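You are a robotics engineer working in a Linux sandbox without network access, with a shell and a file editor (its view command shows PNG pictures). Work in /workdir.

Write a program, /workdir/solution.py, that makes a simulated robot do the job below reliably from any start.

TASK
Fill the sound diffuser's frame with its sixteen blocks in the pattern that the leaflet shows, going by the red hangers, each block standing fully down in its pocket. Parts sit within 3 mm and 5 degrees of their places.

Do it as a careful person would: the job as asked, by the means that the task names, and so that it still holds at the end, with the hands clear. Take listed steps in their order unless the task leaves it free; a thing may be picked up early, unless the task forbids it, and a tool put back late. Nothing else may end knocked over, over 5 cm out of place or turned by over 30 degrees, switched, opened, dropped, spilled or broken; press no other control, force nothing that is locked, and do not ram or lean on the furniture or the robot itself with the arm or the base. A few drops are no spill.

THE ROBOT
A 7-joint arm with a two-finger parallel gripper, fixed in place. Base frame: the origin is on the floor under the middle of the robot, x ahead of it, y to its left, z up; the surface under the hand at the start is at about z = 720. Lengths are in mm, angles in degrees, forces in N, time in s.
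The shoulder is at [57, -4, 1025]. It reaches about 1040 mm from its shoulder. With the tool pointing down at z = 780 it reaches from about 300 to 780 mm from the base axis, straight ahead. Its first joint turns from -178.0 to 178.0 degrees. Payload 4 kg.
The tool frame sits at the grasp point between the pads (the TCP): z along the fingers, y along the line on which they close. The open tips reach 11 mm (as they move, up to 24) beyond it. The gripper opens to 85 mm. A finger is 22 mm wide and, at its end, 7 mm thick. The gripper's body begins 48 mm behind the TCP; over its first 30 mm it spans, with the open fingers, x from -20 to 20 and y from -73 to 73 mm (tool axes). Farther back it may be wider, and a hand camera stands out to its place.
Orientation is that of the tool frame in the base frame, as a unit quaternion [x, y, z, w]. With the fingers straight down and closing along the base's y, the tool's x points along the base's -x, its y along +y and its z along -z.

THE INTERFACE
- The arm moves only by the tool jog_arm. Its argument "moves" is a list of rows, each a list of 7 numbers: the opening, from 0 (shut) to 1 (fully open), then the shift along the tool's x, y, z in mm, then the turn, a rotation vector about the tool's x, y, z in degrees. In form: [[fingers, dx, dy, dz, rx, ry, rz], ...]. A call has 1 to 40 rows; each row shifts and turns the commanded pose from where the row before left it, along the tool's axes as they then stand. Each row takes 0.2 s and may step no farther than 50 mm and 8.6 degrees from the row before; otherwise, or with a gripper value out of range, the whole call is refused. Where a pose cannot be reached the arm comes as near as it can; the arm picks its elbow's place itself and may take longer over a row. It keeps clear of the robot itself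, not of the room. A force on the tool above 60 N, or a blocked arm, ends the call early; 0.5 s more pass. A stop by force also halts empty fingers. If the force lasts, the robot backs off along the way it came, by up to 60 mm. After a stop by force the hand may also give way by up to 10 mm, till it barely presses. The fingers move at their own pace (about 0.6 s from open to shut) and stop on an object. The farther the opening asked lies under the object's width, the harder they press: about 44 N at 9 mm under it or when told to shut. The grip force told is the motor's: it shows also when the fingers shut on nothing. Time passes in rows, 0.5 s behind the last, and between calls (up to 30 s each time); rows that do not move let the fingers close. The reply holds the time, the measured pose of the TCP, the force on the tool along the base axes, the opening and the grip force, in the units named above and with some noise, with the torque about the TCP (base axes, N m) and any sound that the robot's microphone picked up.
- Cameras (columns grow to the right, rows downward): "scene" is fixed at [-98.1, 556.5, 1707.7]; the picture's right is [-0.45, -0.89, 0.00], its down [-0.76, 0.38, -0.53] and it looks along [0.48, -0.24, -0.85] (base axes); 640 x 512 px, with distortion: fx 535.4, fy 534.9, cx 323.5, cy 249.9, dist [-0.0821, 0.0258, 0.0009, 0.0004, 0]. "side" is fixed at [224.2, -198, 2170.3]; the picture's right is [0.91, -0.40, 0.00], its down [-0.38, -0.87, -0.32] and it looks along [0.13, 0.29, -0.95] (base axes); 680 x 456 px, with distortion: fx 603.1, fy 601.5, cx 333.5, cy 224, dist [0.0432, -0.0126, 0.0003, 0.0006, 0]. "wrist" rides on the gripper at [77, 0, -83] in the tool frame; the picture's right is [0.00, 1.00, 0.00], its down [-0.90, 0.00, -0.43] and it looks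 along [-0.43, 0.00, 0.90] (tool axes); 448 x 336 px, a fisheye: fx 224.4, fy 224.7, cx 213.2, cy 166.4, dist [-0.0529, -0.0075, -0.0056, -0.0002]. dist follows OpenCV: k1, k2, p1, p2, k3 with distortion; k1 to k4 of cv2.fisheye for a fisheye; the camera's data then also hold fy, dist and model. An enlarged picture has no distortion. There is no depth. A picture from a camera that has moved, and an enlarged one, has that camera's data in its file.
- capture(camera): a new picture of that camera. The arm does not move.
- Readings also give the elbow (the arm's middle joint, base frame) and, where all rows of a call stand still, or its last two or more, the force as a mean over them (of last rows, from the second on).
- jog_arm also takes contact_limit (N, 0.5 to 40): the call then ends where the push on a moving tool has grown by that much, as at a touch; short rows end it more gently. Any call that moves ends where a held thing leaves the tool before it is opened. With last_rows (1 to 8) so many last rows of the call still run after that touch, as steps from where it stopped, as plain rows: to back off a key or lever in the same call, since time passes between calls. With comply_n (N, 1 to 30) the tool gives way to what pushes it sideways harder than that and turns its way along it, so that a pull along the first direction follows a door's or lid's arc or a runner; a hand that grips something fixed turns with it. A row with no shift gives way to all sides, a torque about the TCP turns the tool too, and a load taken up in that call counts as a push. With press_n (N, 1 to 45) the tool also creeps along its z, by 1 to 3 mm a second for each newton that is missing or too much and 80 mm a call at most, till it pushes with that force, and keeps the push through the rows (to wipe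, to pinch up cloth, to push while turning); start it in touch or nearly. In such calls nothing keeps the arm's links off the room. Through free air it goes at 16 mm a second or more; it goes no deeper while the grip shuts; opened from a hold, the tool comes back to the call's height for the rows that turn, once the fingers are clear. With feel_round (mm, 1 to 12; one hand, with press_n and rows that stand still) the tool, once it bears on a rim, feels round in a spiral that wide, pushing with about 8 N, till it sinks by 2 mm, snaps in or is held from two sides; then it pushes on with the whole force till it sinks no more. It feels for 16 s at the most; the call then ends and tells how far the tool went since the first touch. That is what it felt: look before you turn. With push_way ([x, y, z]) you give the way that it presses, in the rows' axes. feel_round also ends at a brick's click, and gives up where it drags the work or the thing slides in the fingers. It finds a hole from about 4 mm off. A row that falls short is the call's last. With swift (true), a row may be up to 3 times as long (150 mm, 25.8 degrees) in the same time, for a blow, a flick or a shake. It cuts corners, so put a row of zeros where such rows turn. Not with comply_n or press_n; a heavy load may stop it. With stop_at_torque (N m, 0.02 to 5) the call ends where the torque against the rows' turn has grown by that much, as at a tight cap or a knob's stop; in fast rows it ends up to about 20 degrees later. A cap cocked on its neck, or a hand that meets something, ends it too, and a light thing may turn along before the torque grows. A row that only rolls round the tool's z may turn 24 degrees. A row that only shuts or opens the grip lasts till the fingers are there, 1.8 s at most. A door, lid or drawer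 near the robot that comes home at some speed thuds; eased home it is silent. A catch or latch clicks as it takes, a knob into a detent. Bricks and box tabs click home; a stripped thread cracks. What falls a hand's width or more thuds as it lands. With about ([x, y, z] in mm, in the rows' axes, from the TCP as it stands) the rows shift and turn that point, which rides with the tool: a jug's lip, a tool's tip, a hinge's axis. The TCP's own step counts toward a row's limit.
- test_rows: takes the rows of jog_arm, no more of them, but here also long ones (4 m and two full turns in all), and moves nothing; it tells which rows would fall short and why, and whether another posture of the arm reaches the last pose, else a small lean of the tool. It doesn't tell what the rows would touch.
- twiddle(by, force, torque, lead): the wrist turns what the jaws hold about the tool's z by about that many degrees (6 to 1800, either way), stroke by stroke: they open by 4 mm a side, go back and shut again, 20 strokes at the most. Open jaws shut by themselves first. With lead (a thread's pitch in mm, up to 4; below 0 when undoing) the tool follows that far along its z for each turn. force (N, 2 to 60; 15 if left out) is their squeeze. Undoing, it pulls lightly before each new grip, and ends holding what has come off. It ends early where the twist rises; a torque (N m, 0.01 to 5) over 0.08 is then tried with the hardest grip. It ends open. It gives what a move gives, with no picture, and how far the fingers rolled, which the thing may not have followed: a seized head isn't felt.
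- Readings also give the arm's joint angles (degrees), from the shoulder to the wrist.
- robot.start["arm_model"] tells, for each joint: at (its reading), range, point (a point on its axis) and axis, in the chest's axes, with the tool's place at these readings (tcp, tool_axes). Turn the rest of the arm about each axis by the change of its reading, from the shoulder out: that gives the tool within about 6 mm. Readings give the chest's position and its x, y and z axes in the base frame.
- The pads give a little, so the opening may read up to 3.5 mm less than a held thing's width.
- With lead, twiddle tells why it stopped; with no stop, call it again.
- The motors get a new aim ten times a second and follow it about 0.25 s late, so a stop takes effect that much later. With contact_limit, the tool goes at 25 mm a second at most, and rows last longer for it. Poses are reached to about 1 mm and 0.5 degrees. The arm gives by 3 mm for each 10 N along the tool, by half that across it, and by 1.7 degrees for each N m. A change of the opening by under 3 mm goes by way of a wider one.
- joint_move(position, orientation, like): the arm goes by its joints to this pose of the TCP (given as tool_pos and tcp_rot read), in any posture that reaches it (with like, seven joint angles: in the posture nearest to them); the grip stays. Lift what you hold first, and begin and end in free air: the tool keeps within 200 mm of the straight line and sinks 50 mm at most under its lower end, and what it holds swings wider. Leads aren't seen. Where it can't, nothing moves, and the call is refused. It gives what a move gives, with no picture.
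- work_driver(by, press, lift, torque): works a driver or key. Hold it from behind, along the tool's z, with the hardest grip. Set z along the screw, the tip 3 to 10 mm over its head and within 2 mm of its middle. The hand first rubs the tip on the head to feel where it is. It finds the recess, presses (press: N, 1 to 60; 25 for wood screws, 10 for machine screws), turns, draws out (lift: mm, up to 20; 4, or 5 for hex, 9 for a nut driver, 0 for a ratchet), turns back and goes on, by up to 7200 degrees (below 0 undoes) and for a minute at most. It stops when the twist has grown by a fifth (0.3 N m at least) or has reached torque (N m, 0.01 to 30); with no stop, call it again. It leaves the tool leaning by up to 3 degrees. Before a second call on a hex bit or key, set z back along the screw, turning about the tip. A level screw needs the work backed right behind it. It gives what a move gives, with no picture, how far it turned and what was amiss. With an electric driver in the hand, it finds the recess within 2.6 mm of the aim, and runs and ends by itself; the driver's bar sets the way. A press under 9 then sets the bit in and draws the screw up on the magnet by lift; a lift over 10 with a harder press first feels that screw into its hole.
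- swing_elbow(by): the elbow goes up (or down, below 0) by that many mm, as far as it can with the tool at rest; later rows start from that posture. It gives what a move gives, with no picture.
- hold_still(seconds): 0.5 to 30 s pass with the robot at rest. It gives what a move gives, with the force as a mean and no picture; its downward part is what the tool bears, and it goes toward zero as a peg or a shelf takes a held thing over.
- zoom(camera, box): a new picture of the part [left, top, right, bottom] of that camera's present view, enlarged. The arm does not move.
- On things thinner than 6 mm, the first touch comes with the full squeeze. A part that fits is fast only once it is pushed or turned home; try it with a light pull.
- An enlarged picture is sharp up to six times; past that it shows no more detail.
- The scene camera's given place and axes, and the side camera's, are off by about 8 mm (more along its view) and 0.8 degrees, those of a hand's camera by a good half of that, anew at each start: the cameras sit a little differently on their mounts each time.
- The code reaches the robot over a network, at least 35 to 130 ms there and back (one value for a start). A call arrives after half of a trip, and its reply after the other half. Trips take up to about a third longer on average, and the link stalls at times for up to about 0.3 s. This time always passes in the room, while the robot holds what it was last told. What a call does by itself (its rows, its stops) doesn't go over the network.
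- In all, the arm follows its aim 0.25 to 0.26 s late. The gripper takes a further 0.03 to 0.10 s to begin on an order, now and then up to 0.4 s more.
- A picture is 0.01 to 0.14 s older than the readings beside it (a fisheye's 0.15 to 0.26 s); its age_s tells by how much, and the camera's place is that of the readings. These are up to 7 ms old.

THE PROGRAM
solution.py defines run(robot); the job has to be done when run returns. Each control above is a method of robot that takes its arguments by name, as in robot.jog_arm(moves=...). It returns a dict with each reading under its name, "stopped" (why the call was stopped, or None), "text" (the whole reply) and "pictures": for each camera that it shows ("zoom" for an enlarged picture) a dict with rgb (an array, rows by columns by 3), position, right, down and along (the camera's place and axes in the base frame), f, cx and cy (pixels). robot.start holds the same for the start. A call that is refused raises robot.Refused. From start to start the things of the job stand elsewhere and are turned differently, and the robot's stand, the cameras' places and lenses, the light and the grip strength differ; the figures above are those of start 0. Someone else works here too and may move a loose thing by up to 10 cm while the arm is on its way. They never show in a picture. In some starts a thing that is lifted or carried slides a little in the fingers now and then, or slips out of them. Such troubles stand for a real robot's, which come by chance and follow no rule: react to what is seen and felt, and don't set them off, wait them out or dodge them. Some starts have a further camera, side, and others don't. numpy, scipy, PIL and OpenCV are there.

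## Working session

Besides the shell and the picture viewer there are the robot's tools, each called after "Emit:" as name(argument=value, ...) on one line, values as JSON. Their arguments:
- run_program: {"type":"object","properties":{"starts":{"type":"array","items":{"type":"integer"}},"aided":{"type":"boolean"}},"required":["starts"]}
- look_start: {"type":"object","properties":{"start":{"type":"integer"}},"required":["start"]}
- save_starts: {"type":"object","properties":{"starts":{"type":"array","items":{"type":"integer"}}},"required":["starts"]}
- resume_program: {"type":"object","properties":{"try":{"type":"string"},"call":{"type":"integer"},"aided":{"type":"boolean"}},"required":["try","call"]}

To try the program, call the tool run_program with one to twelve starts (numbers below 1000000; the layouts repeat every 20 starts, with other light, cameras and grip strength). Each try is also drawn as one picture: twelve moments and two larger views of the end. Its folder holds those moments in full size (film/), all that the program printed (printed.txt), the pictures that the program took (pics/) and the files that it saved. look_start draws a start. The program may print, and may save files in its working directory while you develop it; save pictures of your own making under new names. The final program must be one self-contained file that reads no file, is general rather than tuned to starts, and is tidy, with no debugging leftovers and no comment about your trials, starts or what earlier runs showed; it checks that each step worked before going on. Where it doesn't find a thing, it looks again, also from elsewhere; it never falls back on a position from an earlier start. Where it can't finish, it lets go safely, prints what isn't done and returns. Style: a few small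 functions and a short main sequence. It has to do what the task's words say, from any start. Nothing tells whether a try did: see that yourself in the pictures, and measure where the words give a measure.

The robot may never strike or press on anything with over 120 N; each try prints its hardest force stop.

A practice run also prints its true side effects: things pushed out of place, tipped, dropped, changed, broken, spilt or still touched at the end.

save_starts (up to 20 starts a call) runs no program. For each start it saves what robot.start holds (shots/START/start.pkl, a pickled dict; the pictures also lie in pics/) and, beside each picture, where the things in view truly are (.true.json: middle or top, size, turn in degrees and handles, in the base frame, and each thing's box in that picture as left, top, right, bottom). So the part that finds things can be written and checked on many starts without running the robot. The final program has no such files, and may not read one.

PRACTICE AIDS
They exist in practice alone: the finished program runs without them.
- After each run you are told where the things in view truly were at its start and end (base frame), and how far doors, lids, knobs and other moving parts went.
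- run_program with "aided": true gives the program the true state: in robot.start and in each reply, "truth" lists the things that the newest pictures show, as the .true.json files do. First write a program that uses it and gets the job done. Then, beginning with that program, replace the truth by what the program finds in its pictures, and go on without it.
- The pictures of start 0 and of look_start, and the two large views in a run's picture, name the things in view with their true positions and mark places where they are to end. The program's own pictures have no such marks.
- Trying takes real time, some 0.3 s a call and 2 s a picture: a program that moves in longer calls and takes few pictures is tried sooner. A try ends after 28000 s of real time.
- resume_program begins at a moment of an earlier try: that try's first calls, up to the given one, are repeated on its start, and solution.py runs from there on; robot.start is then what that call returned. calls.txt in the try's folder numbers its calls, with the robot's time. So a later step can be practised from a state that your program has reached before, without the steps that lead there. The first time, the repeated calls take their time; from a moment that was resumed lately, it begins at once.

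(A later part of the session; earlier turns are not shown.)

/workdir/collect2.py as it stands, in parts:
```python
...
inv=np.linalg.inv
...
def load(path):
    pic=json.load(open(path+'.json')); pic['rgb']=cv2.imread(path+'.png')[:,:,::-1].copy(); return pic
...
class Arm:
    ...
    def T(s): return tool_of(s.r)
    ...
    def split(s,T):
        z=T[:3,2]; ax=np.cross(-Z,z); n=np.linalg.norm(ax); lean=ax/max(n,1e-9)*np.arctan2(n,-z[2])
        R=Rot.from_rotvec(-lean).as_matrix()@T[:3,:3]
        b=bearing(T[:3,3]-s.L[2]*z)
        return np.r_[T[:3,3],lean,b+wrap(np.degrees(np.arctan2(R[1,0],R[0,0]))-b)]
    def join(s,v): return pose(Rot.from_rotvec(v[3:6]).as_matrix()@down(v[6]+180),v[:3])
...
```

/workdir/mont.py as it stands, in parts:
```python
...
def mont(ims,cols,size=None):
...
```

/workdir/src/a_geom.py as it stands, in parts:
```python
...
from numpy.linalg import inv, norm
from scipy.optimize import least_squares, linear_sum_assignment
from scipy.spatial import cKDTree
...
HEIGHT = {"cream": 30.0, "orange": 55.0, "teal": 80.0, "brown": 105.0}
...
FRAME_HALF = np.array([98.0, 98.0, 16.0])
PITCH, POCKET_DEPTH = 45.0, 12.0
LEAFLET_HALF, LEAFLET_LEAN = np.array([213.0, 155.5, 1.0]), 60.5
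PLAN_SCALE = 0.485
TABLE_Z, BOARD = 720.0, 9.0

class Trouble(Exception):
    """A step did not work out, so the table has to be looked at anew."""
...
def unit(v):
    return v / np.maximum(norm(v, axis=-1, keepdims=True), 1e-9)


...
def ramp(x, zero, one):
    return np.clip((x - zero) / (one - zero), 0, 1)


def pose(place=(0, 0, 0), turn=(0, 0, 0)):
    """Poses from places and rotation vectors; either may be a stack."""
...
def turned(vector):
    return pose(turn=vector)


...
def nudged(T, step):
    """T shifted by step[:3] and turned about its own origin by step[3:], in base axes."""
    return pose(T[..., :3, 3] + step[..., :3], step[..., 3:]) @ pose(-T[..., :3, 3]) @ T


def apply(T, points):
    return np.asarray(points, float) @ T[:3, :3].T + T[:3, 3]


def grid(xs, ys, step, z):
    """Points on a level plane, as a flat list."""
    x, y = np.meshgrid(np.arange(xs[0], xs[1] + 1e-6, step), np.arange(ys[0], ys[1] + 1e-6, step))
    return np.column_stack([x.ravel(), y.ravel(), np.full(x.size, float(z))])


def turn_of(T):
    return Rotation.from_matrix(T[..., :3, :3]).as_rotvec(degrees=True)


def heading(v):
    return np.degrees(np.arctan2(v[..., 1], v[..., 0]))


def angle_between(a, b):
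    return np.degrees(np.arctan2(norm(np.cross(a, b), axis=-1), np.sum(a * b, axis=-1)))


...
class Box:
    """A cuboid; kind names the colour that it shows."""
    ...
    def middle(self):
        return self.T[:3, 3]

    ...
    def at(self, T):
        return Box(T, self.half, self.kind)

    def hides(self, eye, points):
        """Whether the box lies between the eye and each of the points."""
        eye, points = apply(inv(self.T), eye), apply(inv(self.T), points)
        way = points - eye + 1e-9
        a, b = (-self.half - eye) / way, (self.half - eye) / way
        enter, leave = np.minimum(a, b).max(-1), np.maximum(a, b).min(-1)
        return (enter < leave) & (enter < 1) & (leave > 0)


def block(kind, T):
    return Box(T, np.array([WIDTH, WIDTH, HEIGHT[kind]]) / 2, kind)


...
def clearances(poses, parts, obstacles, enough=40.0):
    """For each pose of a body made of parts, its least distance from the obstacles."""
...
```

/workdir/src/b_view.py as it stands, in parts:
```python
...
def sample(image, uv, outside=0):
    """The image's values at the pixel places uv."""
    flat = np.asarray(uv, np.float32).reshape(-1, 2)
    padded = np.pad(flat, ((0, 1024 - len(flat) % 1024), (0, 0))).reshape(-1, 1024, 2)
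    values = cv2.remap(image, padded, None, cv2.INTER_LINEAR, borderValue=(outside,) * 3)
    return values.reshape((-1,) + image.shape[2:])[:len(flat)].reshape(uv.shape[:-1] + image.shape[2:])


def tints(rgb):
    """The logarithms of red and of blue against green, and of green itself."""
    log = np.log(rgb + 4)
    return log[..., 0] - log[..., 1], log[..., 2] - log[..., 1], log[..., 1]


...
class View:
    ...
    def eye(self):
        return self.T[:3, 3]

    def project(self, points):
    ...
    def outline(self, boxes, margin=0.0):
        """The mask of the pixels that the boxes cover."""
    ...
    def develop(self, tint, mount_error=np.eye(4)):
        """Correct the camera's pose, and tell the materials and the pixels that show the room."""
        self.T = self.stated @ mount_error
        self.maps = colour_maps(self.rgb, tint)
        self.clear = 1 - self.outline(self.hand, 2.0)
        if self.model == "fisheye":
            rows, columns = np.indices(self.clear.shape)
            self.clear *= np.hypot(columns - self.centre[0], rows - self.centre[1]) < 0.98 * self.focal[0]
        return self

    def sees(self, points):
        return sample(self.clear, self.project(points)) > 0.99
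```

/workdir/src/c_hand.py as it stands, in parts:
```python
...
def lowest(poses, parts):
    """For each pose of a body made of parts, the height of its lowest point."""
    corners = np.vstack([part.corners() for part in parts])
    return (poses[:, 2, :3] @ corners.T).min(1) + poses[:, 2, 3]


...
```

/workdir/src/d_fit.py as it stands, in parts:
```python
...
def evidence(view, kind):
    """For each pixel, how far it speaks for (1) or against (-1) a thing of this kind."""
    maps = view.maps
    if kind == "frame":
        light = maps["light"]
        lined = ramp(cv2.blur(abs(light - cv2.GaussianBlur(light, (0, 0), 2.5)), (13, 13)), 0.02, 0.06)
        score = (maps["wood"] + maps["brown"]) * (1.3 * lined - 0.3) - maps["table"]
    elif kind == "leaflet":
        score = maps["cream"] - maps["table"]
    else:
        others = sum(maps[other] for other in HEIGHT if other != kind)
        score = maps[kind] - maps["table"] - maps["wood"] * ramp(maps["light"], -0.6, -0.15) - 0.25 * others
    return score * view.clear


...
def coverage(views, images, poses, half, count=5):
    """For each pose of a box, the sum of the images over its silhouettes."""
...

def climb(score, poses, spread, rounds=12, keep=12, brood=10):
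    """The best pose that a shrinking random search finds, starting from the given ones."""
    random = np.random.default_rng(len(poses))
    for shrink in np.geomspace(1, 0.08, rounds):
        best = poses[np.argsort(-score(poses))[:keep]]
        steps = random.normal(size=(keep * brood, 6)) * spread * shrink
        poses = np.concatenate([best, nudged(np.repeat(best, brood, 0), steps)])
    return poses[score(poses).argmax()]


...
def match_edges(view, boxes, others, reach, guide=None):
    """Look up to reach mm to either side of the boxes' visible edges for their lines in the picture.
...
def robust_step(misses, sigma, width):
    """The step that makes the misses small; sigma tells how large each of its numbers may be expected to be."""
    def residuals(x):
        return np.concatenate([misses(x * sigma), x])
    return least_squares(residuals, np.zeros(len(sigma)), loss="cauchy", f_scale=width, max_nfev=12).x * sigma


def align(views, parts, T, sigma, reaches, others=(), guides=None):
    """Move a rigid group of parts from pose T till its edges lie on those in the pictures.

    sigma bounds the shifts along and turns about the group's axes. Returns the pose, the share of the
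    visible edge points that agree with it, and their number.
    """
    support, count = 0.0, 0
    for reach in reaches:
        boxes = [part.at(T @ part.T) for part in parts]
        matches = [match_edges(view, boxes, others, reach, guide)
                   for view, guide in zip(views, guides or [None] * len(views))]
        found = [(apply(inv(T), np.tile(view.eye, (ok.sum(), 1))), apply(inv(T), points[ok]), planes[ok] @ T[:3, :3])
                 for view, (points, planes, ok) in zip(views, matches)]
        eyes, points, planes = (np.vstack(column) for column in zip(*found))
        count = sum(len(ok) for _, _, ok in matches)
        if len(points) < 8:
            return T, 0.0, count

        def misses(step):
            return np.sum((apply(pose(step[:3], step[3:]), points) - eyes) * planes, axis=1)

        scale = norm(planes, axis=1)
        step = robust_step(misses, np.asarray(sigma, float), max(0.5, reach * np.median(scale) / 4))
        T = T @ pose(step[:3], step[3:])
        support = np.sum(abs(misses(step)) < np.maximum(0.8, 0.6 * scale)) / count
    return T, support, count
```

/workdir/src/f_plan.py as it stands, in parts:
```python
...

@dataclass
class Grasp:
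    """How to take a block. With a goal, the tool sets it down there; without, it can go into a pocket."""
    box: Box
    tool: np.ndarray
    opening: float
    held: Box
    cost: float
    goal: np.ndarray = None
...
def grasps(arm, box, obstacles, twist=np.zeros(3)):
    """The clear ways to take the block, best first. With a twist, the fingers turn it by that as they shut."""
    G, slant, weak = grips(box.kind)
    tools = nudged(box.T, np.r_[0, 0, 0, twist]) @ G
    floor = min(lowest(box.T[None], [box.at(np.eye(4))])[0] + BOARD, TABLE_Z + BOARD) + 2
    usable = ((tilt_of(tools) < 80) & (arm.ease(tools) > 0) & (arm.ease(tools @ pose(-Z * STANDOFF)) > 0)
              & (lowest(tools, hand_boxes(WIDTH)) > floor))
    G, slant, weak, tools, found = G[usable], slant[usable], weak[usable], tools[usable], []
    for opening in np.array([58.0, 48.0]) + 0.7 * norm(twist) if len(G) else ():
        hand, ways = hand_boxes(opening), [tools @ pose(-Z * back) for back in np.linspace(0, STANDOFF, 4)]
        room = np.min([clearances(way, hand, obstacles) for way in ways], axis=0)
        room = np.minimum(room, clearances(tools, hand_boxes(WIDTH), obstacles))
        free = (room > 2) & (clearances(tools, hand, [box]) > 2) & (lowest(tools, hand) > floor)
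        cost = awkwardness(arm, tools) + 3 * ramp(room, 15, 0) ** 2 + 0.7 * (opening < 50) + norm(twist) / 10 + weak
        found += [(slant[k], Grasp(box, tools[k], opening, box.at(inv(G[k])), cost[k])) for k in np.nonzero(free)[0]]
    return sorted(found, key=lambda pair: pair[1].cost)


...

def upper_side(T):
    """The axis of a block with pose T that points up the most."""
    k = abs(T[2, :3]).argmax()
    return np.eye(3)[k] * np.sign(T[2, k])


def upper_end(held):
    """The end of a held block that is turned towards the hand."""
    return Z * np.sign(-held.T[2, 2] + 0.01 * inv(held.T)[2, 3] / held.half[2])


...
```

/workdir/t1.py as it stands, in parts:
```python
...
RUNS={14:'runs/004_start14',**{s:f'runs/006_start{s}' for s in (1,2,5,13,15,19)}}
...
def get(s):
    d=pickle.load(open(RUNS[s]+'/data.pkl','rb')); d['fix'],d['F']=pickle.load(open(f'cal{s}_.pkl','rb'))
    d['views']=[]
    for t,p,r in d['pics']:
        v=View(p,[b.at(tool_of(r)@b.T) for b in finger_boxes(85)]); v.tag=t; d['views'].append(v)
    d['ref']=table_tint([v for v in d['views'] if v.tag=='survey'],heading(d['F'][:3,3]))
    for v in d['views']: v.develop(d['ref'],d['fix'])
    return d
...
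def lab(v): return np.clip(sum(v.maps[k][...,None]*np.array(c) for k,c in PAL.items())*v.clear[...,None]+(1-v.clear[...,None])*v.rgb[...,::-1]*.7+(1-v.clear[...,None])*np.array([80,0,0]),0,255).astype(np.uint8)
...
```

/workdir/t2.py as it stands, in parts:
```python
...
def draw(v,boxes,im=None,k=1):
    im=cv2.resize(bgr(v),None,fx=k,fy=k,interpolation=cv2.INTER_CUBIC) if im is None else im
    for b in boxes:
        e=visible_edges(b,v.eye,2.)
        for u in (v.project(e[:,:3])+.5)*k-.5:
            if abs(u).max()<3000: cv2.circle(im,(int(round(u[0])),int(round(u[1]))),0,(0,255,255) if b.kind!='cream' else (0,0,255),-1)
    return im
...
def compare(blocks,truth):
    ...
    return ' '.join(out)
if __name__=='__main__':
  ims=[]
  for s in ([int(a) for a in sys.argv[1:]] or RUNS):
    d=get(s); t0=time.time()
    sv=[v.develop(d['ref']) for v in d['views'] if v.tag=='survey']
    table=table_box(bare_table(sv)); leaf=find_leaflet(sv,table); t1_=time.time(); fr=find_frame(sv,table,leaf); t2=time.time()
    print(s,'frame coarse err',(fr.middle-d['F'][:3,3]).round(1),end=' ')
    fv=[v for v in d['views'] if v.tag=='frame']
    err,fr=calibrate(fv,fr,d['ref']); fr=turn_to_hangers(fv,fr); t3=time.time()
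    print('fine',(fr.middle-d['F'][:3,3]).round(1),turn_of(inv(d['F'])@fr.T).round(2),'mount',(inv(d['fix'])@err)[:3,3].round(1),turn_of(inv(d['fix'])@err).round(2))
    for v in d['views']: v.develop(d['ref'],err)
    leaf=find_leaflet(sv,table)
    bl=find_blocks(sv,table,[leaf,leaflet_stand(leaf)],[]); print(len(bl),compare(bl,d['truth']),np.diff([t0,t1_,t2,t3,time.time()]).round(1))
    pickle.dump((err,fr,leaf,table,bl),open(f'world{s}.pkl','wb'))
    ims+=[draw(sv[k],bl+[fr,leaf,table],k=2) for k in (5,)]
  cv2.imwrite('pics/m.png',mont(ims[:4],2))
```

```bash
cd /workdir && cat > t12.py <<'E'
from t2 import *
ims=[]
for s in (1,2,5,13,14,15):
    d=get(s); err,fr,leaf,table,bl=pickle.load(open(f'world{s}.pkl','rb'))
    c=leaf.T@pose((129.5,69-155.5,1))
    v=min([v for v in d['views'] if v.tag=='survey' and v.sees(c[None,:3,3])[0]],key=lambda v:norm(v.eye-c[:3,3]))
    g=grid((-90,90),(-90,90),.5,0)*[1,-1,1]; im=sample(v.rgb,v.project(apply(c,g))).reshape(361,361,3)[...,::-1].astype(np.uint8).copy()
    cv2.rectangle(im,(180-95,180-95),(180+95,180+95),(0,255,0)); ims.append(im)
cv2.imwrite('pics/m.png',mont(ims,3))
E
python t12.py
```

```text
(no output)
```

View /workdir/pics/m.png

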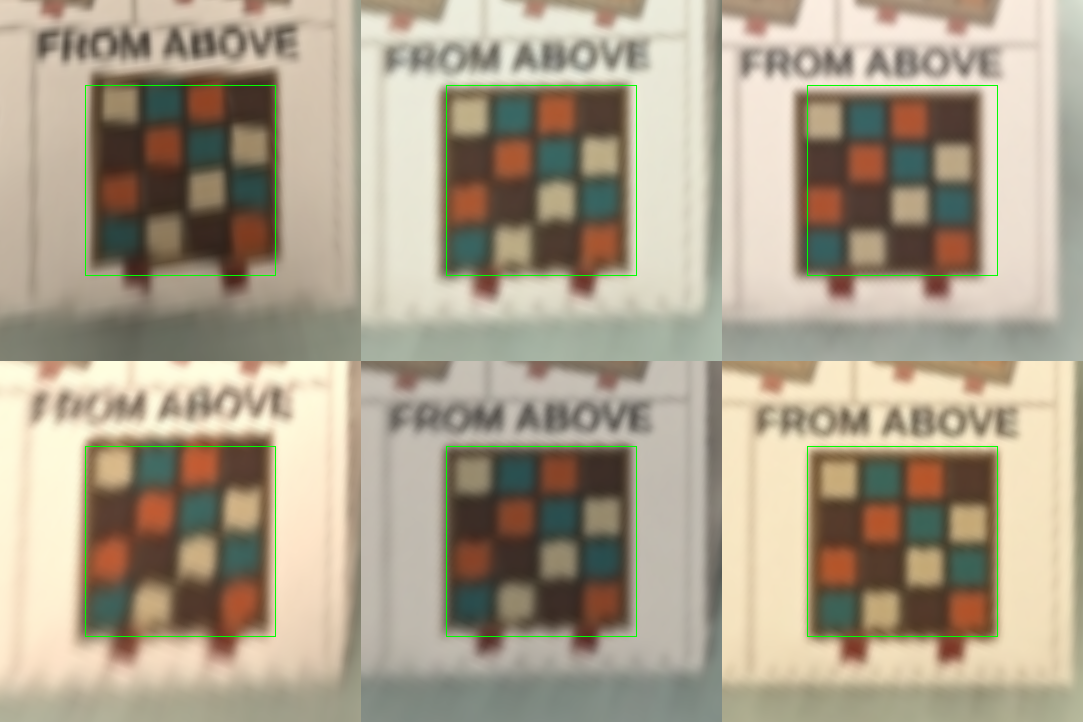

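```bash
cd /workdir && cat > src/e_find.py <<'E'
# ---------------------------------------------------------------- finding the table, the leaflet and the frame

LEVEL = np.array([1, 1, 0, 0, 0, 1.0])
CELLS = list(itertools.product(range(4), repeat=2))
RIM = Box(pose((0, 0, FRAME_HALF[2])), FRAME_HALF * [1, 1, 0.001])
HANGERS = [Box(pose((x, -109, 2 - FRAME_HALF[2])), np.array([13.0, 11, 2])) for x in (-49, 49)]
SHEET = Box(turned(X * LEAFLET_LEAN) @ pose((0, LEAFLET_HALF[1], 0)), LEAFLET_HALF, "leaflet")
STAND = Box(pose((0, 120, 25)), np.array([LEAFLET_HALF[0], 90, 25]))


def placed(T, parts):
    return [part.at(T @ part.T) for part in parts]


def cell_place(cell):
    """The middle of a pocket, by its column and row, in the frame's axes; the hangers are beside row 0."""
    return np.array([cell[0] - 1.5, cell[1] - 1.5, 0]) * PITCH


def seat(cell, kind):
    """A block fully down in its pocket, in the frame's axes."""
    return block(kind, pose(cell_place(cell) + Z * (FRAME_HALF[2] - POCKET_DEPTH + HEIGHT[kind] / 2)))


def table_box(bare):
    (x, y), (width, depth), angle = cv2.minAreaRect(bare[:, :2].astype(np.float32))
    return Box(pose((x, y, TABLE_Z - 1), Z * angle), np.array([width / 2 + 10, depth / 2 + 10, 1]))


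def bare_table(views):
    """The points of a 10 mm grid at which bare table is seen."""
    points = grid((-1300, 1300), (-1300, 1300), 10, TABLE_Z)
    votes = sum(sample(view.maps["table"] * view.clear, view.project(points)) for view in views)
    bare = cv2.morphologyEx((votes > 0.9).astype(np.uint8).reshape(261, 261), cv2.MORPH_OPEN, np.ones((3, 3)))
    count, labels, stats, _ = cv2.connectedComponentsWithStats(bare)
    if count < 2:
        raise Trouble("the table is not in view")
    large = (labels > 0) & (stats[labels, cv2.CC_STAT_AREA] > 0.08 * stats[1:, cv2.CC_STAT_AREA].max())
    table = table_box(points[large.ravel()])
    return points[(bare.ravel() > 0) & (abs(apply(inv(table.T), points)) <= table.half + 1).all(1)]


def over(table, step):
    """Points all over the table."""
    return apply(table.T, grid((-table.half[0], table.half[0]), (-table.half[1], table.half[1]), step, 1))


def find_leaflet(views, table):
    """The level pose of the middle of the leaflet's lower edge."""
    images = [evidence(view, "leaflet") for view in views]
    places = over(table, 70)[:, None]
    yaws = heading(places)[..., None] * Z + np.outer(np.arange(-150, -20, 20), Z)
    T = climb(lambda P: coverage(views, images, P @ SHEET.T, SHEET.half, 9), pose(places, yaws).reshape(-1, 4, 4),
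              LEVEL * [30, 30, 0, 0, 0, 9])
    T = align(views, [SHEET], T, [20, 20, 0.5, 0.2, 0.01, 4], (15, 8, 4), guides=images).T
    if share(views, images, SHEET.at(T @ SHEET.T)) < 0.25:
        raise Trouble("the leaflet is not found")
    return T


def read_plan(view, leaflet):
    """The kind of block that the leaflet's view from above shows in each cell."""
    ring = np.vstack([apply(turned(Z * turn), grid((-1, 1), (1, 1), 0.1, 0)) for turn in (0, 90, 180, 270)])
    points = np.vstack([ring * size * FRAME_HALF[0] * PLAN_SCALE for size in (0.93, 0.97, 1.04, 1.08)])
    light = tints(view.rgb)[2]

    def contrast(poses):
        seen = sample(light, view.project(points @ poses[:, :3, :3].transpose(0, 2, 1) + poses[:, None, :3, 3]))
        inside, outside = np.split(seen, 2, axis=1)
        return np.mean(np.minimum(outside - inside, 0.6), axis=1)

    poses = leaflet @ SHEET.T @ pose(PLAN_MIDDLE + grid((-30, 30), (-30, 30), 3, 0))
    T = climb(contrast, poses, np.array([3, 3, 3, 1.5, 1.5, 1.5]), rounds=20)

    def colour(middle, half):
        patch = (middle + grid((-half, half), (-half, half), 2, 0)) * PLAN_SCALE
        return np.median(sample(view.rgb, view.project(apply(T, patch))), axis=0)

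    redness = [min(tints(colour(apply(turned(Z * turn), hanger.middle * [1, 1, 0]), 5))[0] for hanger in HANGERS)
               for turn in (0, 90, 180, 270)]
    margins = [contrast(T[None])[0] - 0.25, max(redness) - sorted(redness)[-2]]
    T = T @ turned(Z * 90 * np.argmax(redness))
    red, blue, light = tints(np.array([colour(cell_place(cell), 10) for cell in CELLS]))
    plan, left = {}, list(range(len(CELLS)))
    for kind, trait in (("teal", -red), ("cream", light), ("orange", red + light)):
        left.sort(key=lambda k: -trait[k])
        margins.append(trait[left[3]] - trait[left[4]])
        plan.update({CELLS[k]: kind for k in left[:4]})
        left = left[4:]
    if min(margins) < 0.15:
        raise Trouble("the leaflet's plan is not legible")
    return {**plan, **{CELLS[k]: "brown" for k in left}}


def without(views, images, boxes, table, margin):
    """The images, with nothing speaking for a thing in the boxes' outlines or off the table."""
    return [np.minimum(image, view.outline([table]) * (1 - view.outline(boxes, margin)))
            for view, image in zip(views, images)]


def find_frame(views, table, leaflet, contents):
    """The rough pose of the frame with these blocks in it; that of an empty one holds up to quarter turns."""
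    def images(kind):
        return without(views, [evidence(view, kind) for view in views], placed(leaflet, [SHEET, STAND]), table, 5)

    maps = {kind: images(kind) for kind in {"frame", *(box.kind for box in contents)}}

    def score(poses):
        return coverage(views, maps["frame"], poses, FRAME_HALF, 9) + sum(
            3 * coverage(views, maps[box.kind], poses @ box.T, box.half, 2) for box in contents)

    places = over(table, 30) + Z * FRAME_HALF[2]
    places = places[np.argsort(-coverage(views, maps["frame"], pose(places), FRAME_HALF, 9))[:80]]
    poses = pose(places[:, None], np.outer(np.arange(0, 360, 15), Z)).reshape(-1, 4, 4)
    return climb(score, poses, LEVEL * [12, 12, 0, 0, 0, 7], keep=20)


def calibrate(close, wide, frame):
    """The hand camera's error on its mount, and the frame's pose, from pictures of the frame from many sides."""
    error, sigma = np.eye(4), np.array([10, 10, 10, 1, 1, 1, 20, 20, 0.5, 0.001, 0.001, 10])
    for reach in (25, 14, 7, 4, 2.5, 1.5, 1.5):
        found, count = [], 0
        for view in close + wide * (reach < 5):
            view.T = view.stated @ error
            if reach > 5:
                guide = cv2.GaussianBlur(1 - view.maps["table"], (0, 0), 1)
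                points, planes, ok = match_edges(view, [Box(frame, FRAME_HALF)], (), reach, guide)
            else:
                points, planes, ok = match_edges(view, placed(frame, [RIM]), (), reach)
            found.append((inv(view.T) @ frame, apply(inv(frame), points[ok]), planes[ok] @ view.T[:3, :3]))
            count += len(ok)

        def misses(step):
            back, on = inv(pose(step[:3], step[3:6])), pose(step[6:9], step[9:])
            return np.concatenate([np.sum(apply(back @ T @ on, points) * planes, 1) for T, points, planes in found])

        step = robust_step(misses, sigma, max(0.5, reach / 4))
        error, frame = error @ pose(step[:3], step[3:6]), frame @ pose(step[6:9], step[9:])
    if np.sum(abs(misses(step)) < 0.8) < 0.6 * max(count, 600):
        raise Trouble("the pictures of the frame do not agree")
    return error, frame


def turn_to_hangers(views, frame):
    """The frame's pose turned so that the hangers lie on its -y side."""
    poses = frame @ turned(np.outer([0, 90, 180, 270], Z))
    images = [view.maps["hanger"] * view.clear for view in views]
    red = sum(coverage(views, images, poses @ hanger.T, hanger.half) for hanger in HANGERS)
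    if red.max() <= 3 * np.sort(red)[-2] + 5e-4:
        raise Trouble("the hangers are not seen")
    return poses[red.argmax()]


# ---------------------------------------------------------------- finding the blocks

def upper_side(T):
    """The axis of a block with pose T that points up the most."""
    k = abs(T[2, :3]).argmax()
    return np.eye(3)[k] * np.sign(T[2, k])


def foot(poses, half):
    return poses[..., 2, 3] - abs(poses[..., 2, :3]) @ half


def rested(poses, half, ceiling):
    """The poses moved up or down so that a box's lowest corner lies between the table and the ceiling."""
    low = foot(poses, half)
    return pose(np.outer(np.clip(low, TABLE_Z, ceiling) - low, Z)) @ poses


def laid_flat(box, lean, height):
    """The block's pose flat on the table or a board, if it is within that lean and height of it; else None."""
    up = box.T[:3, :3] @ upper_side(box.T)
    T = nudged(box.T, np.r_[0, 0, 0, unit(np.cross(up, Z)) * angle_between(up, Z)])
    drop = min((level - foot(T, box.half) for level in (TABLE_Z, TABLE_Z + BOARD)), key=abs)
    return pose(Z * drop) @ T if angle_between(up, Z) < lean and abs(drop) < height else None


def fit_edges(views, box, others, reaches):
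    """The block's best fit to the edges near it; it counts as resting flat unless they speak against that."""
    parts = [box.at(np.eye(4))]
    free = align(views, parts, box.T, [3, 3, 3, 5, 5, 5], reaches, others)
    T = laid_flat(box.at(free.T), 8, 4.5)
    if T is None:
        return free
    up = abs(upper_side(T))
    flat = align(views, parts, T, np.r_[3 - 2.7 * up, 0.1 + 5 * up], reaches[1:], others)
    return flat if flat.support > free.support - 0.06 else free


def fit_block(views, images, kind, seed, others):
    """The block that best explains what is seen round the seed, and how well it does."""
    half, random = block(kind, None).half, np.random.default_rng(0)
    shown = sorted((k for k, view in enumerate(views) if view.sees(seed[None])[0]),
                   key=lambda k: norm(views[k].eye - seed))[:6]
    views, images = [views[k] for k in shown], [images[k] for k in shown]
    fits, low, high = [(None, 0.0)], TABLE_Z + BOARD, TRAVEL_Z
    for lean, sway, ceiling, doubt in ((0, 0, low, 0), (90, 0, low, 0.08), (0, 9, low, 0.08), (90, 9, low, 0.15),
                                       (0, 30, high, 0.25), (90, 30, high, 0.25)) if len(views) > 1 else ():
        turns = turned(np.outer(random.uniform(0, 180, 200), Z) + random.normal(size=(200, 3)) * sway) @ turned(X * lean)
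        T = climb(lambda P: coverage(views, images, rested(P, half, ceiling), half, 4),
                  rested(pose(seed + random.normal(size=(200, 3)) * 14) @ turns, half, ceiling),
                  np.array([6, 6, 4, min(sway, 8), min(sway, 8), 10.0]), rounds=9, keep=8)
        fit = fit_edges(views, block(kind, rested(T[None], half, ceiling)[0]), others, (4, 3, 2))
        box = block(kind, fit.T)
        if clearances(box.T[None], [box.at(np.eye(4))], others)[0] > -6 and foot(box.T, half) > TABLE_Z - 5:
            fits.append((box, min(share(views, images, box), 0.6) + fit.support - doubt))
        if fits[-1][1] > 1.42:
            break
    return max(fits, key=lambda fit: fit[1])


def find_blocks(views, table, leaflet, frame, seated):
    """The blocks besides the seated ones; it looks on top of the frame last."""
    places = (over(table, 12) + np.outer([18, 31, 42, 58, 75, 95, 120, 145], Z)[:, None]).reshape(-1, 3)
    pixels = [view.project(places) for view in views]
    weights = [(450 / norm(places - view.eye, axis=1)) ** 2 for view in views]
    total = sum(w * sample(view.clear, uv) for view, uv, w in zip(views, pixels, weights)) + 0.7
    on_frame = (abs(apply(inv(frame), places))[:, :2] < FRAME_HALF[0] + 10).all(1)
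    paper, found = placed(leaflet, [SHEET, STAND]), []
    base = Box(frame @ pose(-Z * POCKET_DEPTH / 2), FRAME_HALF - Z * POCKET_DEPTH / 2)
    for region, kind in itertools.product((~on_frame, on_frame), ("teal", "orange", "brown", "cream")):
        plain, untried = [evidence(view, kind) for view in views], region.copy()
        for _ in range(9):
            same = [box for box in seated + found if box.kind == kind]
            if len(same) >= 4:
                break
            images = without(views, plain, paper[:1] + same, table, 2)
            votes = untried / total * sum(w * sample(cv2.GaussianBlur(image, (0, 0), 2), uv)
                                          for image, uv, w in zip(images, pixels, weights))
            if votes.max() < 0.12:
                break
            seed = places[votes.argmax()]
            untried &= norm((places - seed) * [1, 1, 0.5], axis=1) > 25
            box, quality = fit_block(views, images, kind, seed, seated + found + [base])
            if quality > 0.75:
                found.append(box)
            note(kind, seed.round(), votes.max().round(2), box and box.middle.round(), np.round(quality, 2))  # DEV
    for box in found:
        box.T = fit_edges(views, box, [other for other in seated + found if other is not box], (3, 2, 2)).T
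    return found
E
python - <<'E'
s=open('/workdir/src/d_fit.py').read()
s=s.replace('''def climb(''','''def share(views, images, box):
    """The mean of the images over what is in view of the box."""
    seen, whole = (coverage(views, maps, box.T[None], box.half, 7)[0] for maps in (images, [v.clear for v in views]))
    return seen / (whole + 1e-9)


def climb(''')
s=s.replace('''def align(''','''@dataclass
class Fit:
    """A pose, and the share of the edge points in view that agree with it."""
    T: np.ndarray
    support: float


def align(''')
s=s.replace('''    sigma bounds the shifts along and turns about the group's axes. Returns the pose, the share of the
    visible edge points that agree with it, and their number.
    """
    support, count = 0.0, 0
''','''    sigma bounds the shifts along and the turns about the group's axes.
    """
''')
s=s.replace("            return T, 0.0, count\n","            return Fit(T, 0.0)\n")
s=s.replace('''        support = np.sum(abs(misses(step)) < np.maximum(0.8, 0.6 * scale)) / count
    return T, support, count
''','''    return Fit(T, np.sum(abs(misses(step)) < np.maximum(0.8, 0.6 * scale)) / max(count, 20))
''')
s=s.replace('''        score = (maps["wood"] + maps["brown"]) * (1.3 * lined - 0.3) - maps["table"]
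''','''        score = ((maps["wood"] + maps["brown"]) * (1.3 * lined - 0.3) - maps["table"]
                 + 0.6 * (maps["cream"] + maps["orange"] + maps["teal"]))
''')
open('/workdir/src/d_fit.py','w').write(s)
s=open('/workdir/src/a_geom.py').read()
s=s.replace("PLAN_SCALE = 0.485\n","PLAN_SCALE, PLAN_MIDDLE = 0.48, np.array([129.0, -87.0, 1.0])\n").replace("least_squares, linear_sum_assignment","least_squares")
open('/workdir/src/a_geom.py','w').write(s)
s=open('/workdir/src/f_plan.py').read()
a=s.index("def upper_side"); b=s.index("def upper_end"); s=s[:a]+s[b:]
s=s.replace("floor = min(lowest(box.T[None], [box.at(np.eye(4))])[0] + BOARD, TABLE_Z + BOARD) + 2","floor = TABLE_Z + BOARD + 2")
open('/workdir/src/f_plan.py','w').write(s)
s=open('/workdir/t2.py').read()
a=s.index("if __name__"); s=s[:a]+'''if __name__=='__main__':
  ims=[]; t1.note=print if len(sys.argv)>1 else lambda *a:0
  for s in ([int(a) for a in sys.argv[1:]] or RUNS):
    d=get(s); t0=time.time()
    sv=[v.develop(d['ref']) for v in d['views'] if v.tag=='survey']
    table=table_box(bare_table(sv)); leaf=find_leaflet(sv,table); t1_=time.time(); fr=find_frame(sv,table,leaf,[]); t2=time.time()
    print(s,'frame coarse err',(fr[:3,3]-d['F'][:3,3]).round(1),end=' ')
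    fv=[v.develop(d['ref']) for v in d['views'] if v.tag=='frame']
    err,fr=calibrate(fv,sv,fr); fr=turn_to_hangers(fv,fr); t3=time.time()
    print('fine',(fr[:3,3]-d['F'][:3,3]).round(1),turn_of(inv(d['F'])@fr).round(2),'mount',(inv(d['fix'])@err)[:3,3].round(1),turn_of(inv(d['fix'])@err).round(2))
    for v in d['views']: v.develop(d['ref'],err)
    leaf=find_leaflet(sv,table)
    c=apply(leaf@SHEET.T,PLAN_MIDDLE); v=min([v for v in sv if v.sees(c[None])[0]],key=lambda v:norm(v.eye-c))
    try: pl=read_plan(v,leaf); print(' '.join(''.join(pl[c,r][0] for c in range(4)) for r in (3,2,1,0)),leaf[:3,3].round(),turn_of(leaf).round(1))
    except Trouble as e: print(e)
    bl=find_blocks(sv,table,leaf,fr,[]); print(len(bl),compare(bl,d['truth']),np.diff([t0,t1_,t2,t3,time.time()]).round(1))
    pickle.dump((err,fr,leaf,table,bl),open(f'world{s}.pkl','wb'))
    ims+=[draw(sv[k],bl+placed(leaf,[SHEET])+[Box(fr,FRAME_HALF),table],k=2) for k in (5,)]
  cv2.imwrite('pics/m.png',mont(ims[-4:],2))
'''
open('/workdir/t2.py','w').write(s)
E
python t2.py
```

```text
14 frame coarse err [ 0.3 10.1 16.5] fine [ 0.   0.  16.1] [-0.    0.    0.46] mount [-1.7 -2.3 -0.6] [-0.44  0.4  -0.34]
ctob botc obct tcbo [604. 501. 725.] [ -0.6   0.3 -59. ]
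16 c0.7/0/0 t0.9/0/0 o1.4/0/0 b0.7/0/0 b0.7/0/0 o1.4/0/0 t1.9/0/1 c0.9/0/0 o1.3/0/1 b1.2/0/2 c1.6/0/0 t2.0/0/0 t1.9/0/0 c3.1/4/1 b3.4/0/0 [ 2.   2.1  0.6 11.2]
1 frame coarse err [-1.7 -2.1 16.2] fine [-0.  -0.  15.9] [-0.    0.   -0.01] mount [-0.1 -0.4 -0. ] [-0.06  0.02  0.02]
ctob botc obct tcbo [735.  25. 723.] [  -1.1    0.3 -102.7]
14 c2.2/0/1 t1.7/0/-1 o2.4/0/0 b2.2/0/1 b2.2/0/0 o2.0/0/0 t2.0/0/-1 c1.7/0/0 o113.0/0/22 b1.3/0/0 c335.6/-18/0 t0.9/0/0 t1.5/0/0 c1.6/0/0 b1.4/0/0 [ 2.   2.1  0.8 11.7]
2 frame coarse err [ 7.1  1.7 15.6] fine [-0.  -0.  15.4] [ 0.   -0.   -0.69] mount [0.8 1.2 0.7] [ 0.29 -0.32  0.63]
ctob botc obct tcbo [503. 589. 721.] [ -0.3   0.1 -46.7]
16 c4.2/0/2 t2.8/0/5 o3.2/0/0 b3.1/1/-2 b4.6/0/0 o2.5/0/-1 t1.7/0/0 c3.3/2/-1 o8.9/0/0 b3.1/0/1 c3.2/-2/-1 t5.2/0/-10 t2.8/0/-1 c5.1/0/2 b5.2/0/0 [ 1.7  2.3  0.6 24.7]
5 frame coarse err [ 4.  -0.1 16.6] fine [ 0. -0. 16.] [-0.    0.   -0.04] mount [-0.4 -0.9 -0.2] [-0.17  0.05  0.07]
ctob botc obct tcbo [ 774. -105.  723.] [ -0.3   0.9 -71.1]
16 c2.8/5/1 t1.8/0/1 o2.0/0/0 b2.5/1/1 b2.3/0/0 o2.3/1/0 t2.1/0/0 c2.7/-2/3 o1.2/0/2 b2.1/0/0 c2.0/-1/2 t2.1/0/0 t2.5/0/0 c2.0/0/1 b3.4/0/0 [ 1.5  2.1  0.6 10.3]Traceback (most recent call last):
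  File "/workdir/t2.py", line 27, in <module>
    table=table_box(bare_table(sv)); leaf=find_leaflet(sv,table); t1_=time.time(); fr=find_frame(sv,table,leaf,[]); t2=time.time()
                                          ~~~~~~~~~~~~^^^^^^^^^^
  File "<string>", line 639, in find_leaflet
t1.Trouble: the leaflet is not found
```

```bash
cd /workdir && cat > t13.py <<'E'
from t2 import *
ims=[]
for s in (13,19,14):
    d=get(s)
    sv=[v.develop(d['ref'],d['fix']) for v in d['views'] if v.tag=='survey']
    table=table_box(bare_table(sv))
    views=sv;images = [evidence(view, "leaflet") for view in views]
    places = over(table, 70)[:, None]
    yaws = heading(places)[..., None] * Z + np.outer(np.arange(-150, -20, 20), Z)
    T = climb(lambda P: coverage(views, images, P @ SHEET.T, SHEET.half, 9), pose(places, yaws).reshape(-1, 4, 4),LEVEL * [30, 30, 0, 0, 0, 9])
    print(s,T[:3,3].round(),turn_of(T).round(1),share(views,images,SHEET.at(T@SHEET.T)))
    f=align(views, [SHEET], T, [20, 20, 0.5, 0.2, 0.01, 4], (15, 8, 4), guides=images);T=f.T
    print(s,T[:3,3].round(),turn_of(T).round(1),share(views,images,SHEET.at(T@SHEET.T)),f.support)
    for k in (5,6):
        ims+=[draw(sv[k],placed(T,[SHEET]),k=1),lab(sv[k])]
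cv2.imwrite('pics/m.png',mont(ims,4))
E
python t13.py
```

```text
13 [727. 124. 720.] [ -0.   -0.  -94.6] 0.07788245986242628
13 [727. 110. 723.] [ -2.5   1.1 -93.6] 0.1596335064632431 0.6914765906362546
19 [685. -96. 720.] [  0.    0.  -83.7] 0.1275238920480009
19 [692. -91. 723.] [  2.7  -2.4 -83.8] 0.09813371716792076 0.5744555620953502
14 [603. 498. 720.] [  0.   0. -58.] 0.5737584164482464
14 [607. 502. 723.] [ -0.5   0.2 -60. ] 0.4332032139811088 0.5654044750430293
```

View /workdir/pics/m.png

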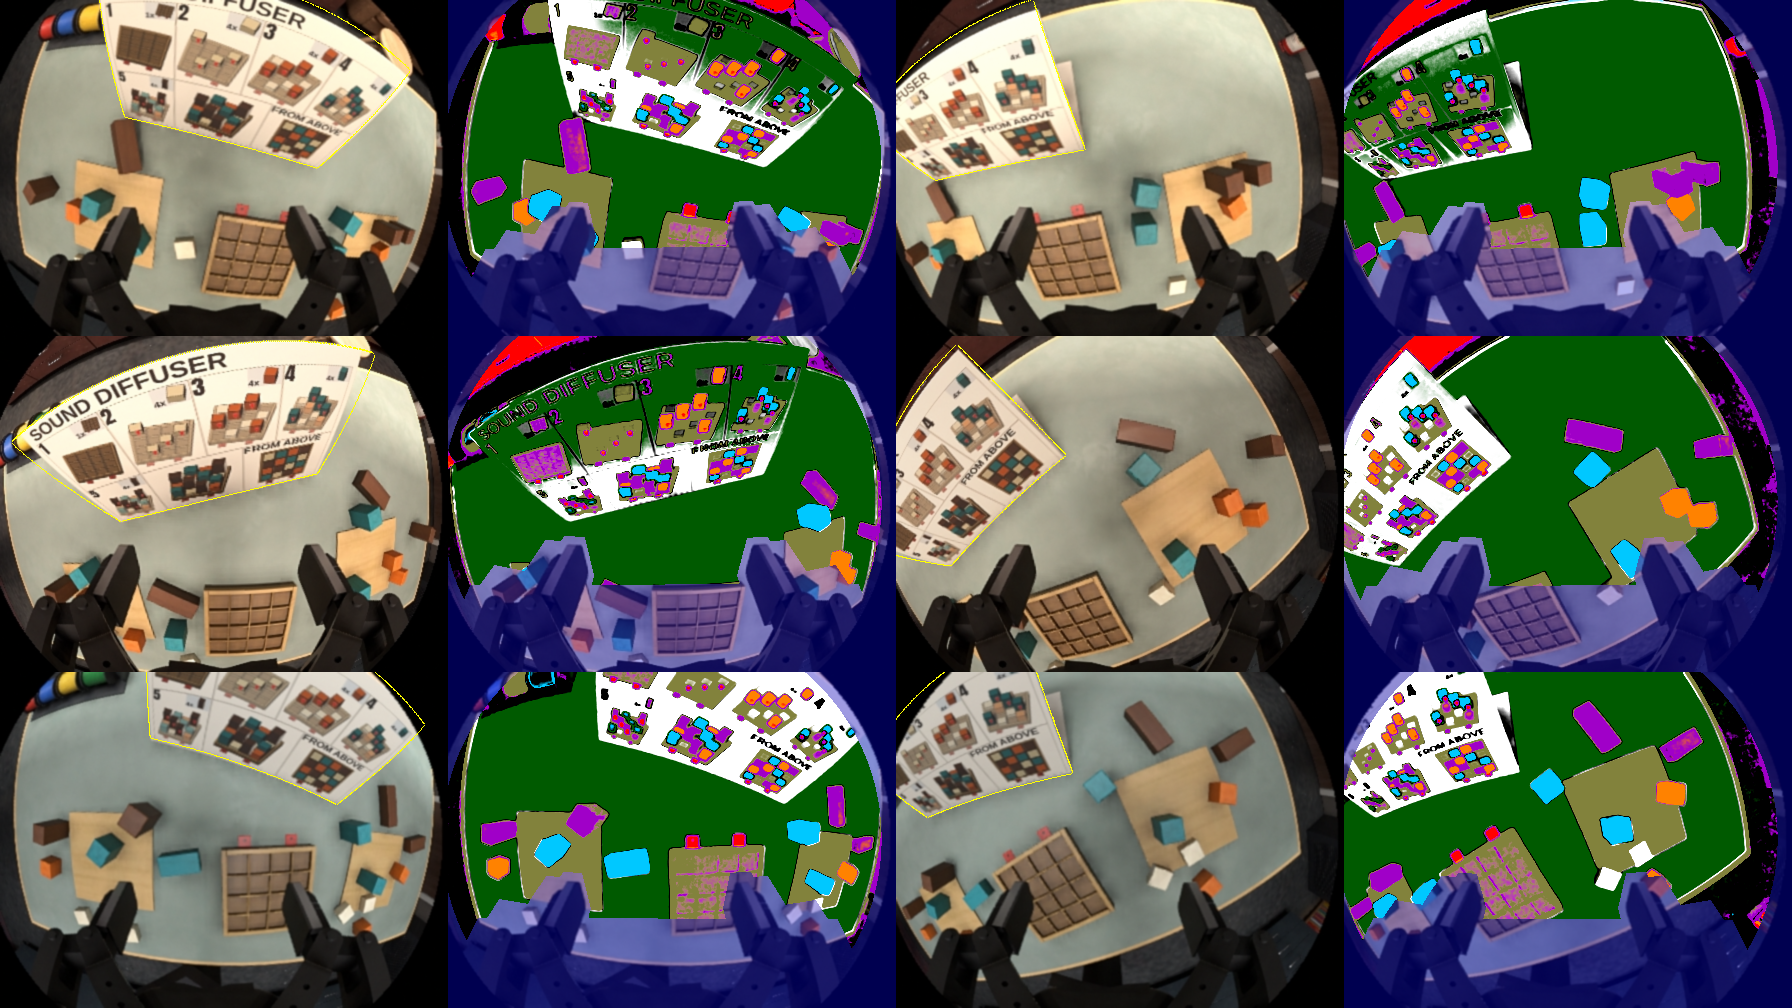

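```bash
cd /workdir && python - <<'E'
s=open('/workdir/src/d_fit.py').read()
s=s.replace('''        score = maps["cream"] - maps["table"]
''','''        printed = ramp(cv2.blur(ramp(abs(light - cv2.blur(light, (7, 7))), 0.04, 0.12), (25, 25)), 0.15, 0.35)
        score = maps["cream"] + 0.4 * printed - maps["table"] * (1 - printed)
''').replace('''    maps = view.maps
    if kind == "frame":
        light = maps["light"]
''','''    maps, light = view.maps, view.maps["light"]
    if kind == "frame":
''').replace('ramp(maps["light"], -0.6','ramp(light, -0.6')
open('/workdir/src/d_fit.py','w').write(s)
s=open('/workdir/src/e_find.py').read()
s=s.replace('''    T = align(views, [SHEET], T, [20, 20, 0.5, 0.2, 0.01, 4], (15, 8, 4), guides=images).T
    if share(views, images, SHEET.at(T @ SHEET.T)) < 0.25:
        raise Trouble("the leaflet is not found")
    return T
''','''    fits = [align(views, [SHEET, PLAN], T @ pose(X * shift), LEVEL * [20, 20, 0, 0, 0, 4], (12, 7, 4, 3))
            for shift in (-15, 0, 15)]
    fit = max(fits, key=lambda fit: fit.support)
    note('leaflet', T[:3, 3].round(), fit.T[:3, 3].round(), np.round([f.support for f in fits], 2))  # DEV
    if fit.support < 0.3:
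        raise Trouble("the leaflet is not found")
    return fit.T
''')
s=s.replace("STAND = Box","PLAN = Box(SHEET.T @ pose(PLAN_MIDDLE), FRAME_HALF * [PLAN_SCALE, PLAN_SCALE, 0])\nSTAND = Box")
s=s.replace("leaflet @ SHEET.T @ pose(PLAN_MIDDLE + grid((-30, 30), (-30, 30), 3, 0))","leaflet @ PLAN.T @ pose(grid((-30, 30), (-30, 30), 3, 0))")
s=s.replace("[10, 10, 10, 1, 1, 1, 20, 20, 0.5, 0.001, 0.001, 10]","[10, 10, 10, 1, 1, 1, 20, 20, 0, 0, 0, 10]")
s=s.replace("np.r_[3 - 2.7 * up, 0.1 + 5 * up]","np.r_[3 - 3 * up, 5 * up]")
s=s.replace("PLAN_MIDDLE), FRAME","PLAN_MIDDLE), FRAME")
open('/workdir/src/e_find.py','w').write(s)
s=open('/workdir/src/a_geom.py').read()
s=s.replace("np.array([129.0, -87.0, 1.0])","np.array([129.0, -87.0, 1.5])")
s=s.replace('''    def hides(self''','''    def slices(self, count):
        along = np.eye(3)[self.half.argmax()] * self.half.max()
        return [Box(self.T @ pose(along * ((2 * k + 1) / count - 1)), self.half - along * (1 - 1 / count))
                for k in range(count)]

    def hides(self''')
open('/workdir/src/a_geom.py','w').write(s)
s=open('/workdir/src/b_view.py').read()
s=s.replace("self.outline(self.hand, 2.0)","self.outline([piece for box in self.hand for piece in box.slices(4)], 2.0)")
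open('/workdir/src/b_view.py','w').write(s)
E
cat > t13.py <<'E'
from t2 import *
t1.note=print
ims=[]
for s in RUNS:
    d=get(s)
    sv=[v.develop(d['ref'],d['fix']) for v in d['views'] if v.tag=='survey']
    table=table_box(bare_table(sv)); T=find_leaflet(sv,table)
    f=align(sv,[SHEET],T,[5,5,5,2,2,2],(3,3,2)); g=align(sv,[PLAN.at(np.eye(4))],f.T@PLAN.T,[5,5,5,0,0,0],(4,3,2))
    print(s,'free sheet',(inv(T)@f.T)[:3,3].round(1),turn_of(inv(T)@f.T).round(1),round(f.support,2),'plan',(inv(f.T@PLAN.T)@g.T)[:3,3].round(1),round(g.support,2))
    ims+=[draw(sv[5],placed(T,[SHEET,PLAN]),k=2)]
ims[-1]=cv2.resize(lab(sv[5]),None,fx=2,fy=2)
cv2.imwrite('pics/m.png',mont(ims[-4:],2))
E
python t13.py
```

```text
leaflet [596. 510. 720.] [607. 500. 720.] [0.45 0.38 0.54]
14 free sheet [ 1.2  0.2 -2.6] [ 0.5 -0.8  0.1] 0.62 plan [-0.2  0.1 -0.4] 0.57
leaflet [737.  24. 720.] [737.  26. 720.] [0.59 0.74 0.51]
1 free sheet [ 1.4 -0.8  3.7] [-0.7 -0.5  0.1] 0.87 plan [-0.4 -0.6 -0.3] 0.95
leaflet [497. 585. 720.] [500. 590. 720.] [0.51 0.66 0.59]
2 free sheet [ 1.6 -1.9  5. ] [-0.7 -0.5 -0. ] 0.85 plan [-0.1 -1.5 -0.3] 0.95
leaflet [763. -99. 720.] [ 776. -105.  720.] [0.37 0.55 0.69]
5 free sheet [-0.7 -0.5  3.6] [-0.3  0.3 -0.2] 0.84 plan [-5.5 -0.3  1.2] 0.94
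leaflet [723. 113. 720.] [728. 112. 720.] [0.51 0.7  0.57]
13 free sheet [ 0.8 -1.2  4.4] [-0.5 -0.2  0.2] 0.79 plan [-0.1 -0.9 -0.3] 0.96
leaflet [552. 583. 720.] [566. 585. 720.] [0.54 0.71 0.72]
15 free sheet [ 1.  -1.5  3.4] [-0.9 -0.7 -0. ] 0.8 plan [-0.  -1.1  0.1] 0.91
leaflet [689. -82. 720.] [693. -84. 720.] [0.48 0.64 0.58]
19 free sheet [ 1.3 -1.2  3. ] [-0.7 -0.7 -0. ] 0.73 plan [-0.2 -0.5  0.1] 0.95
```

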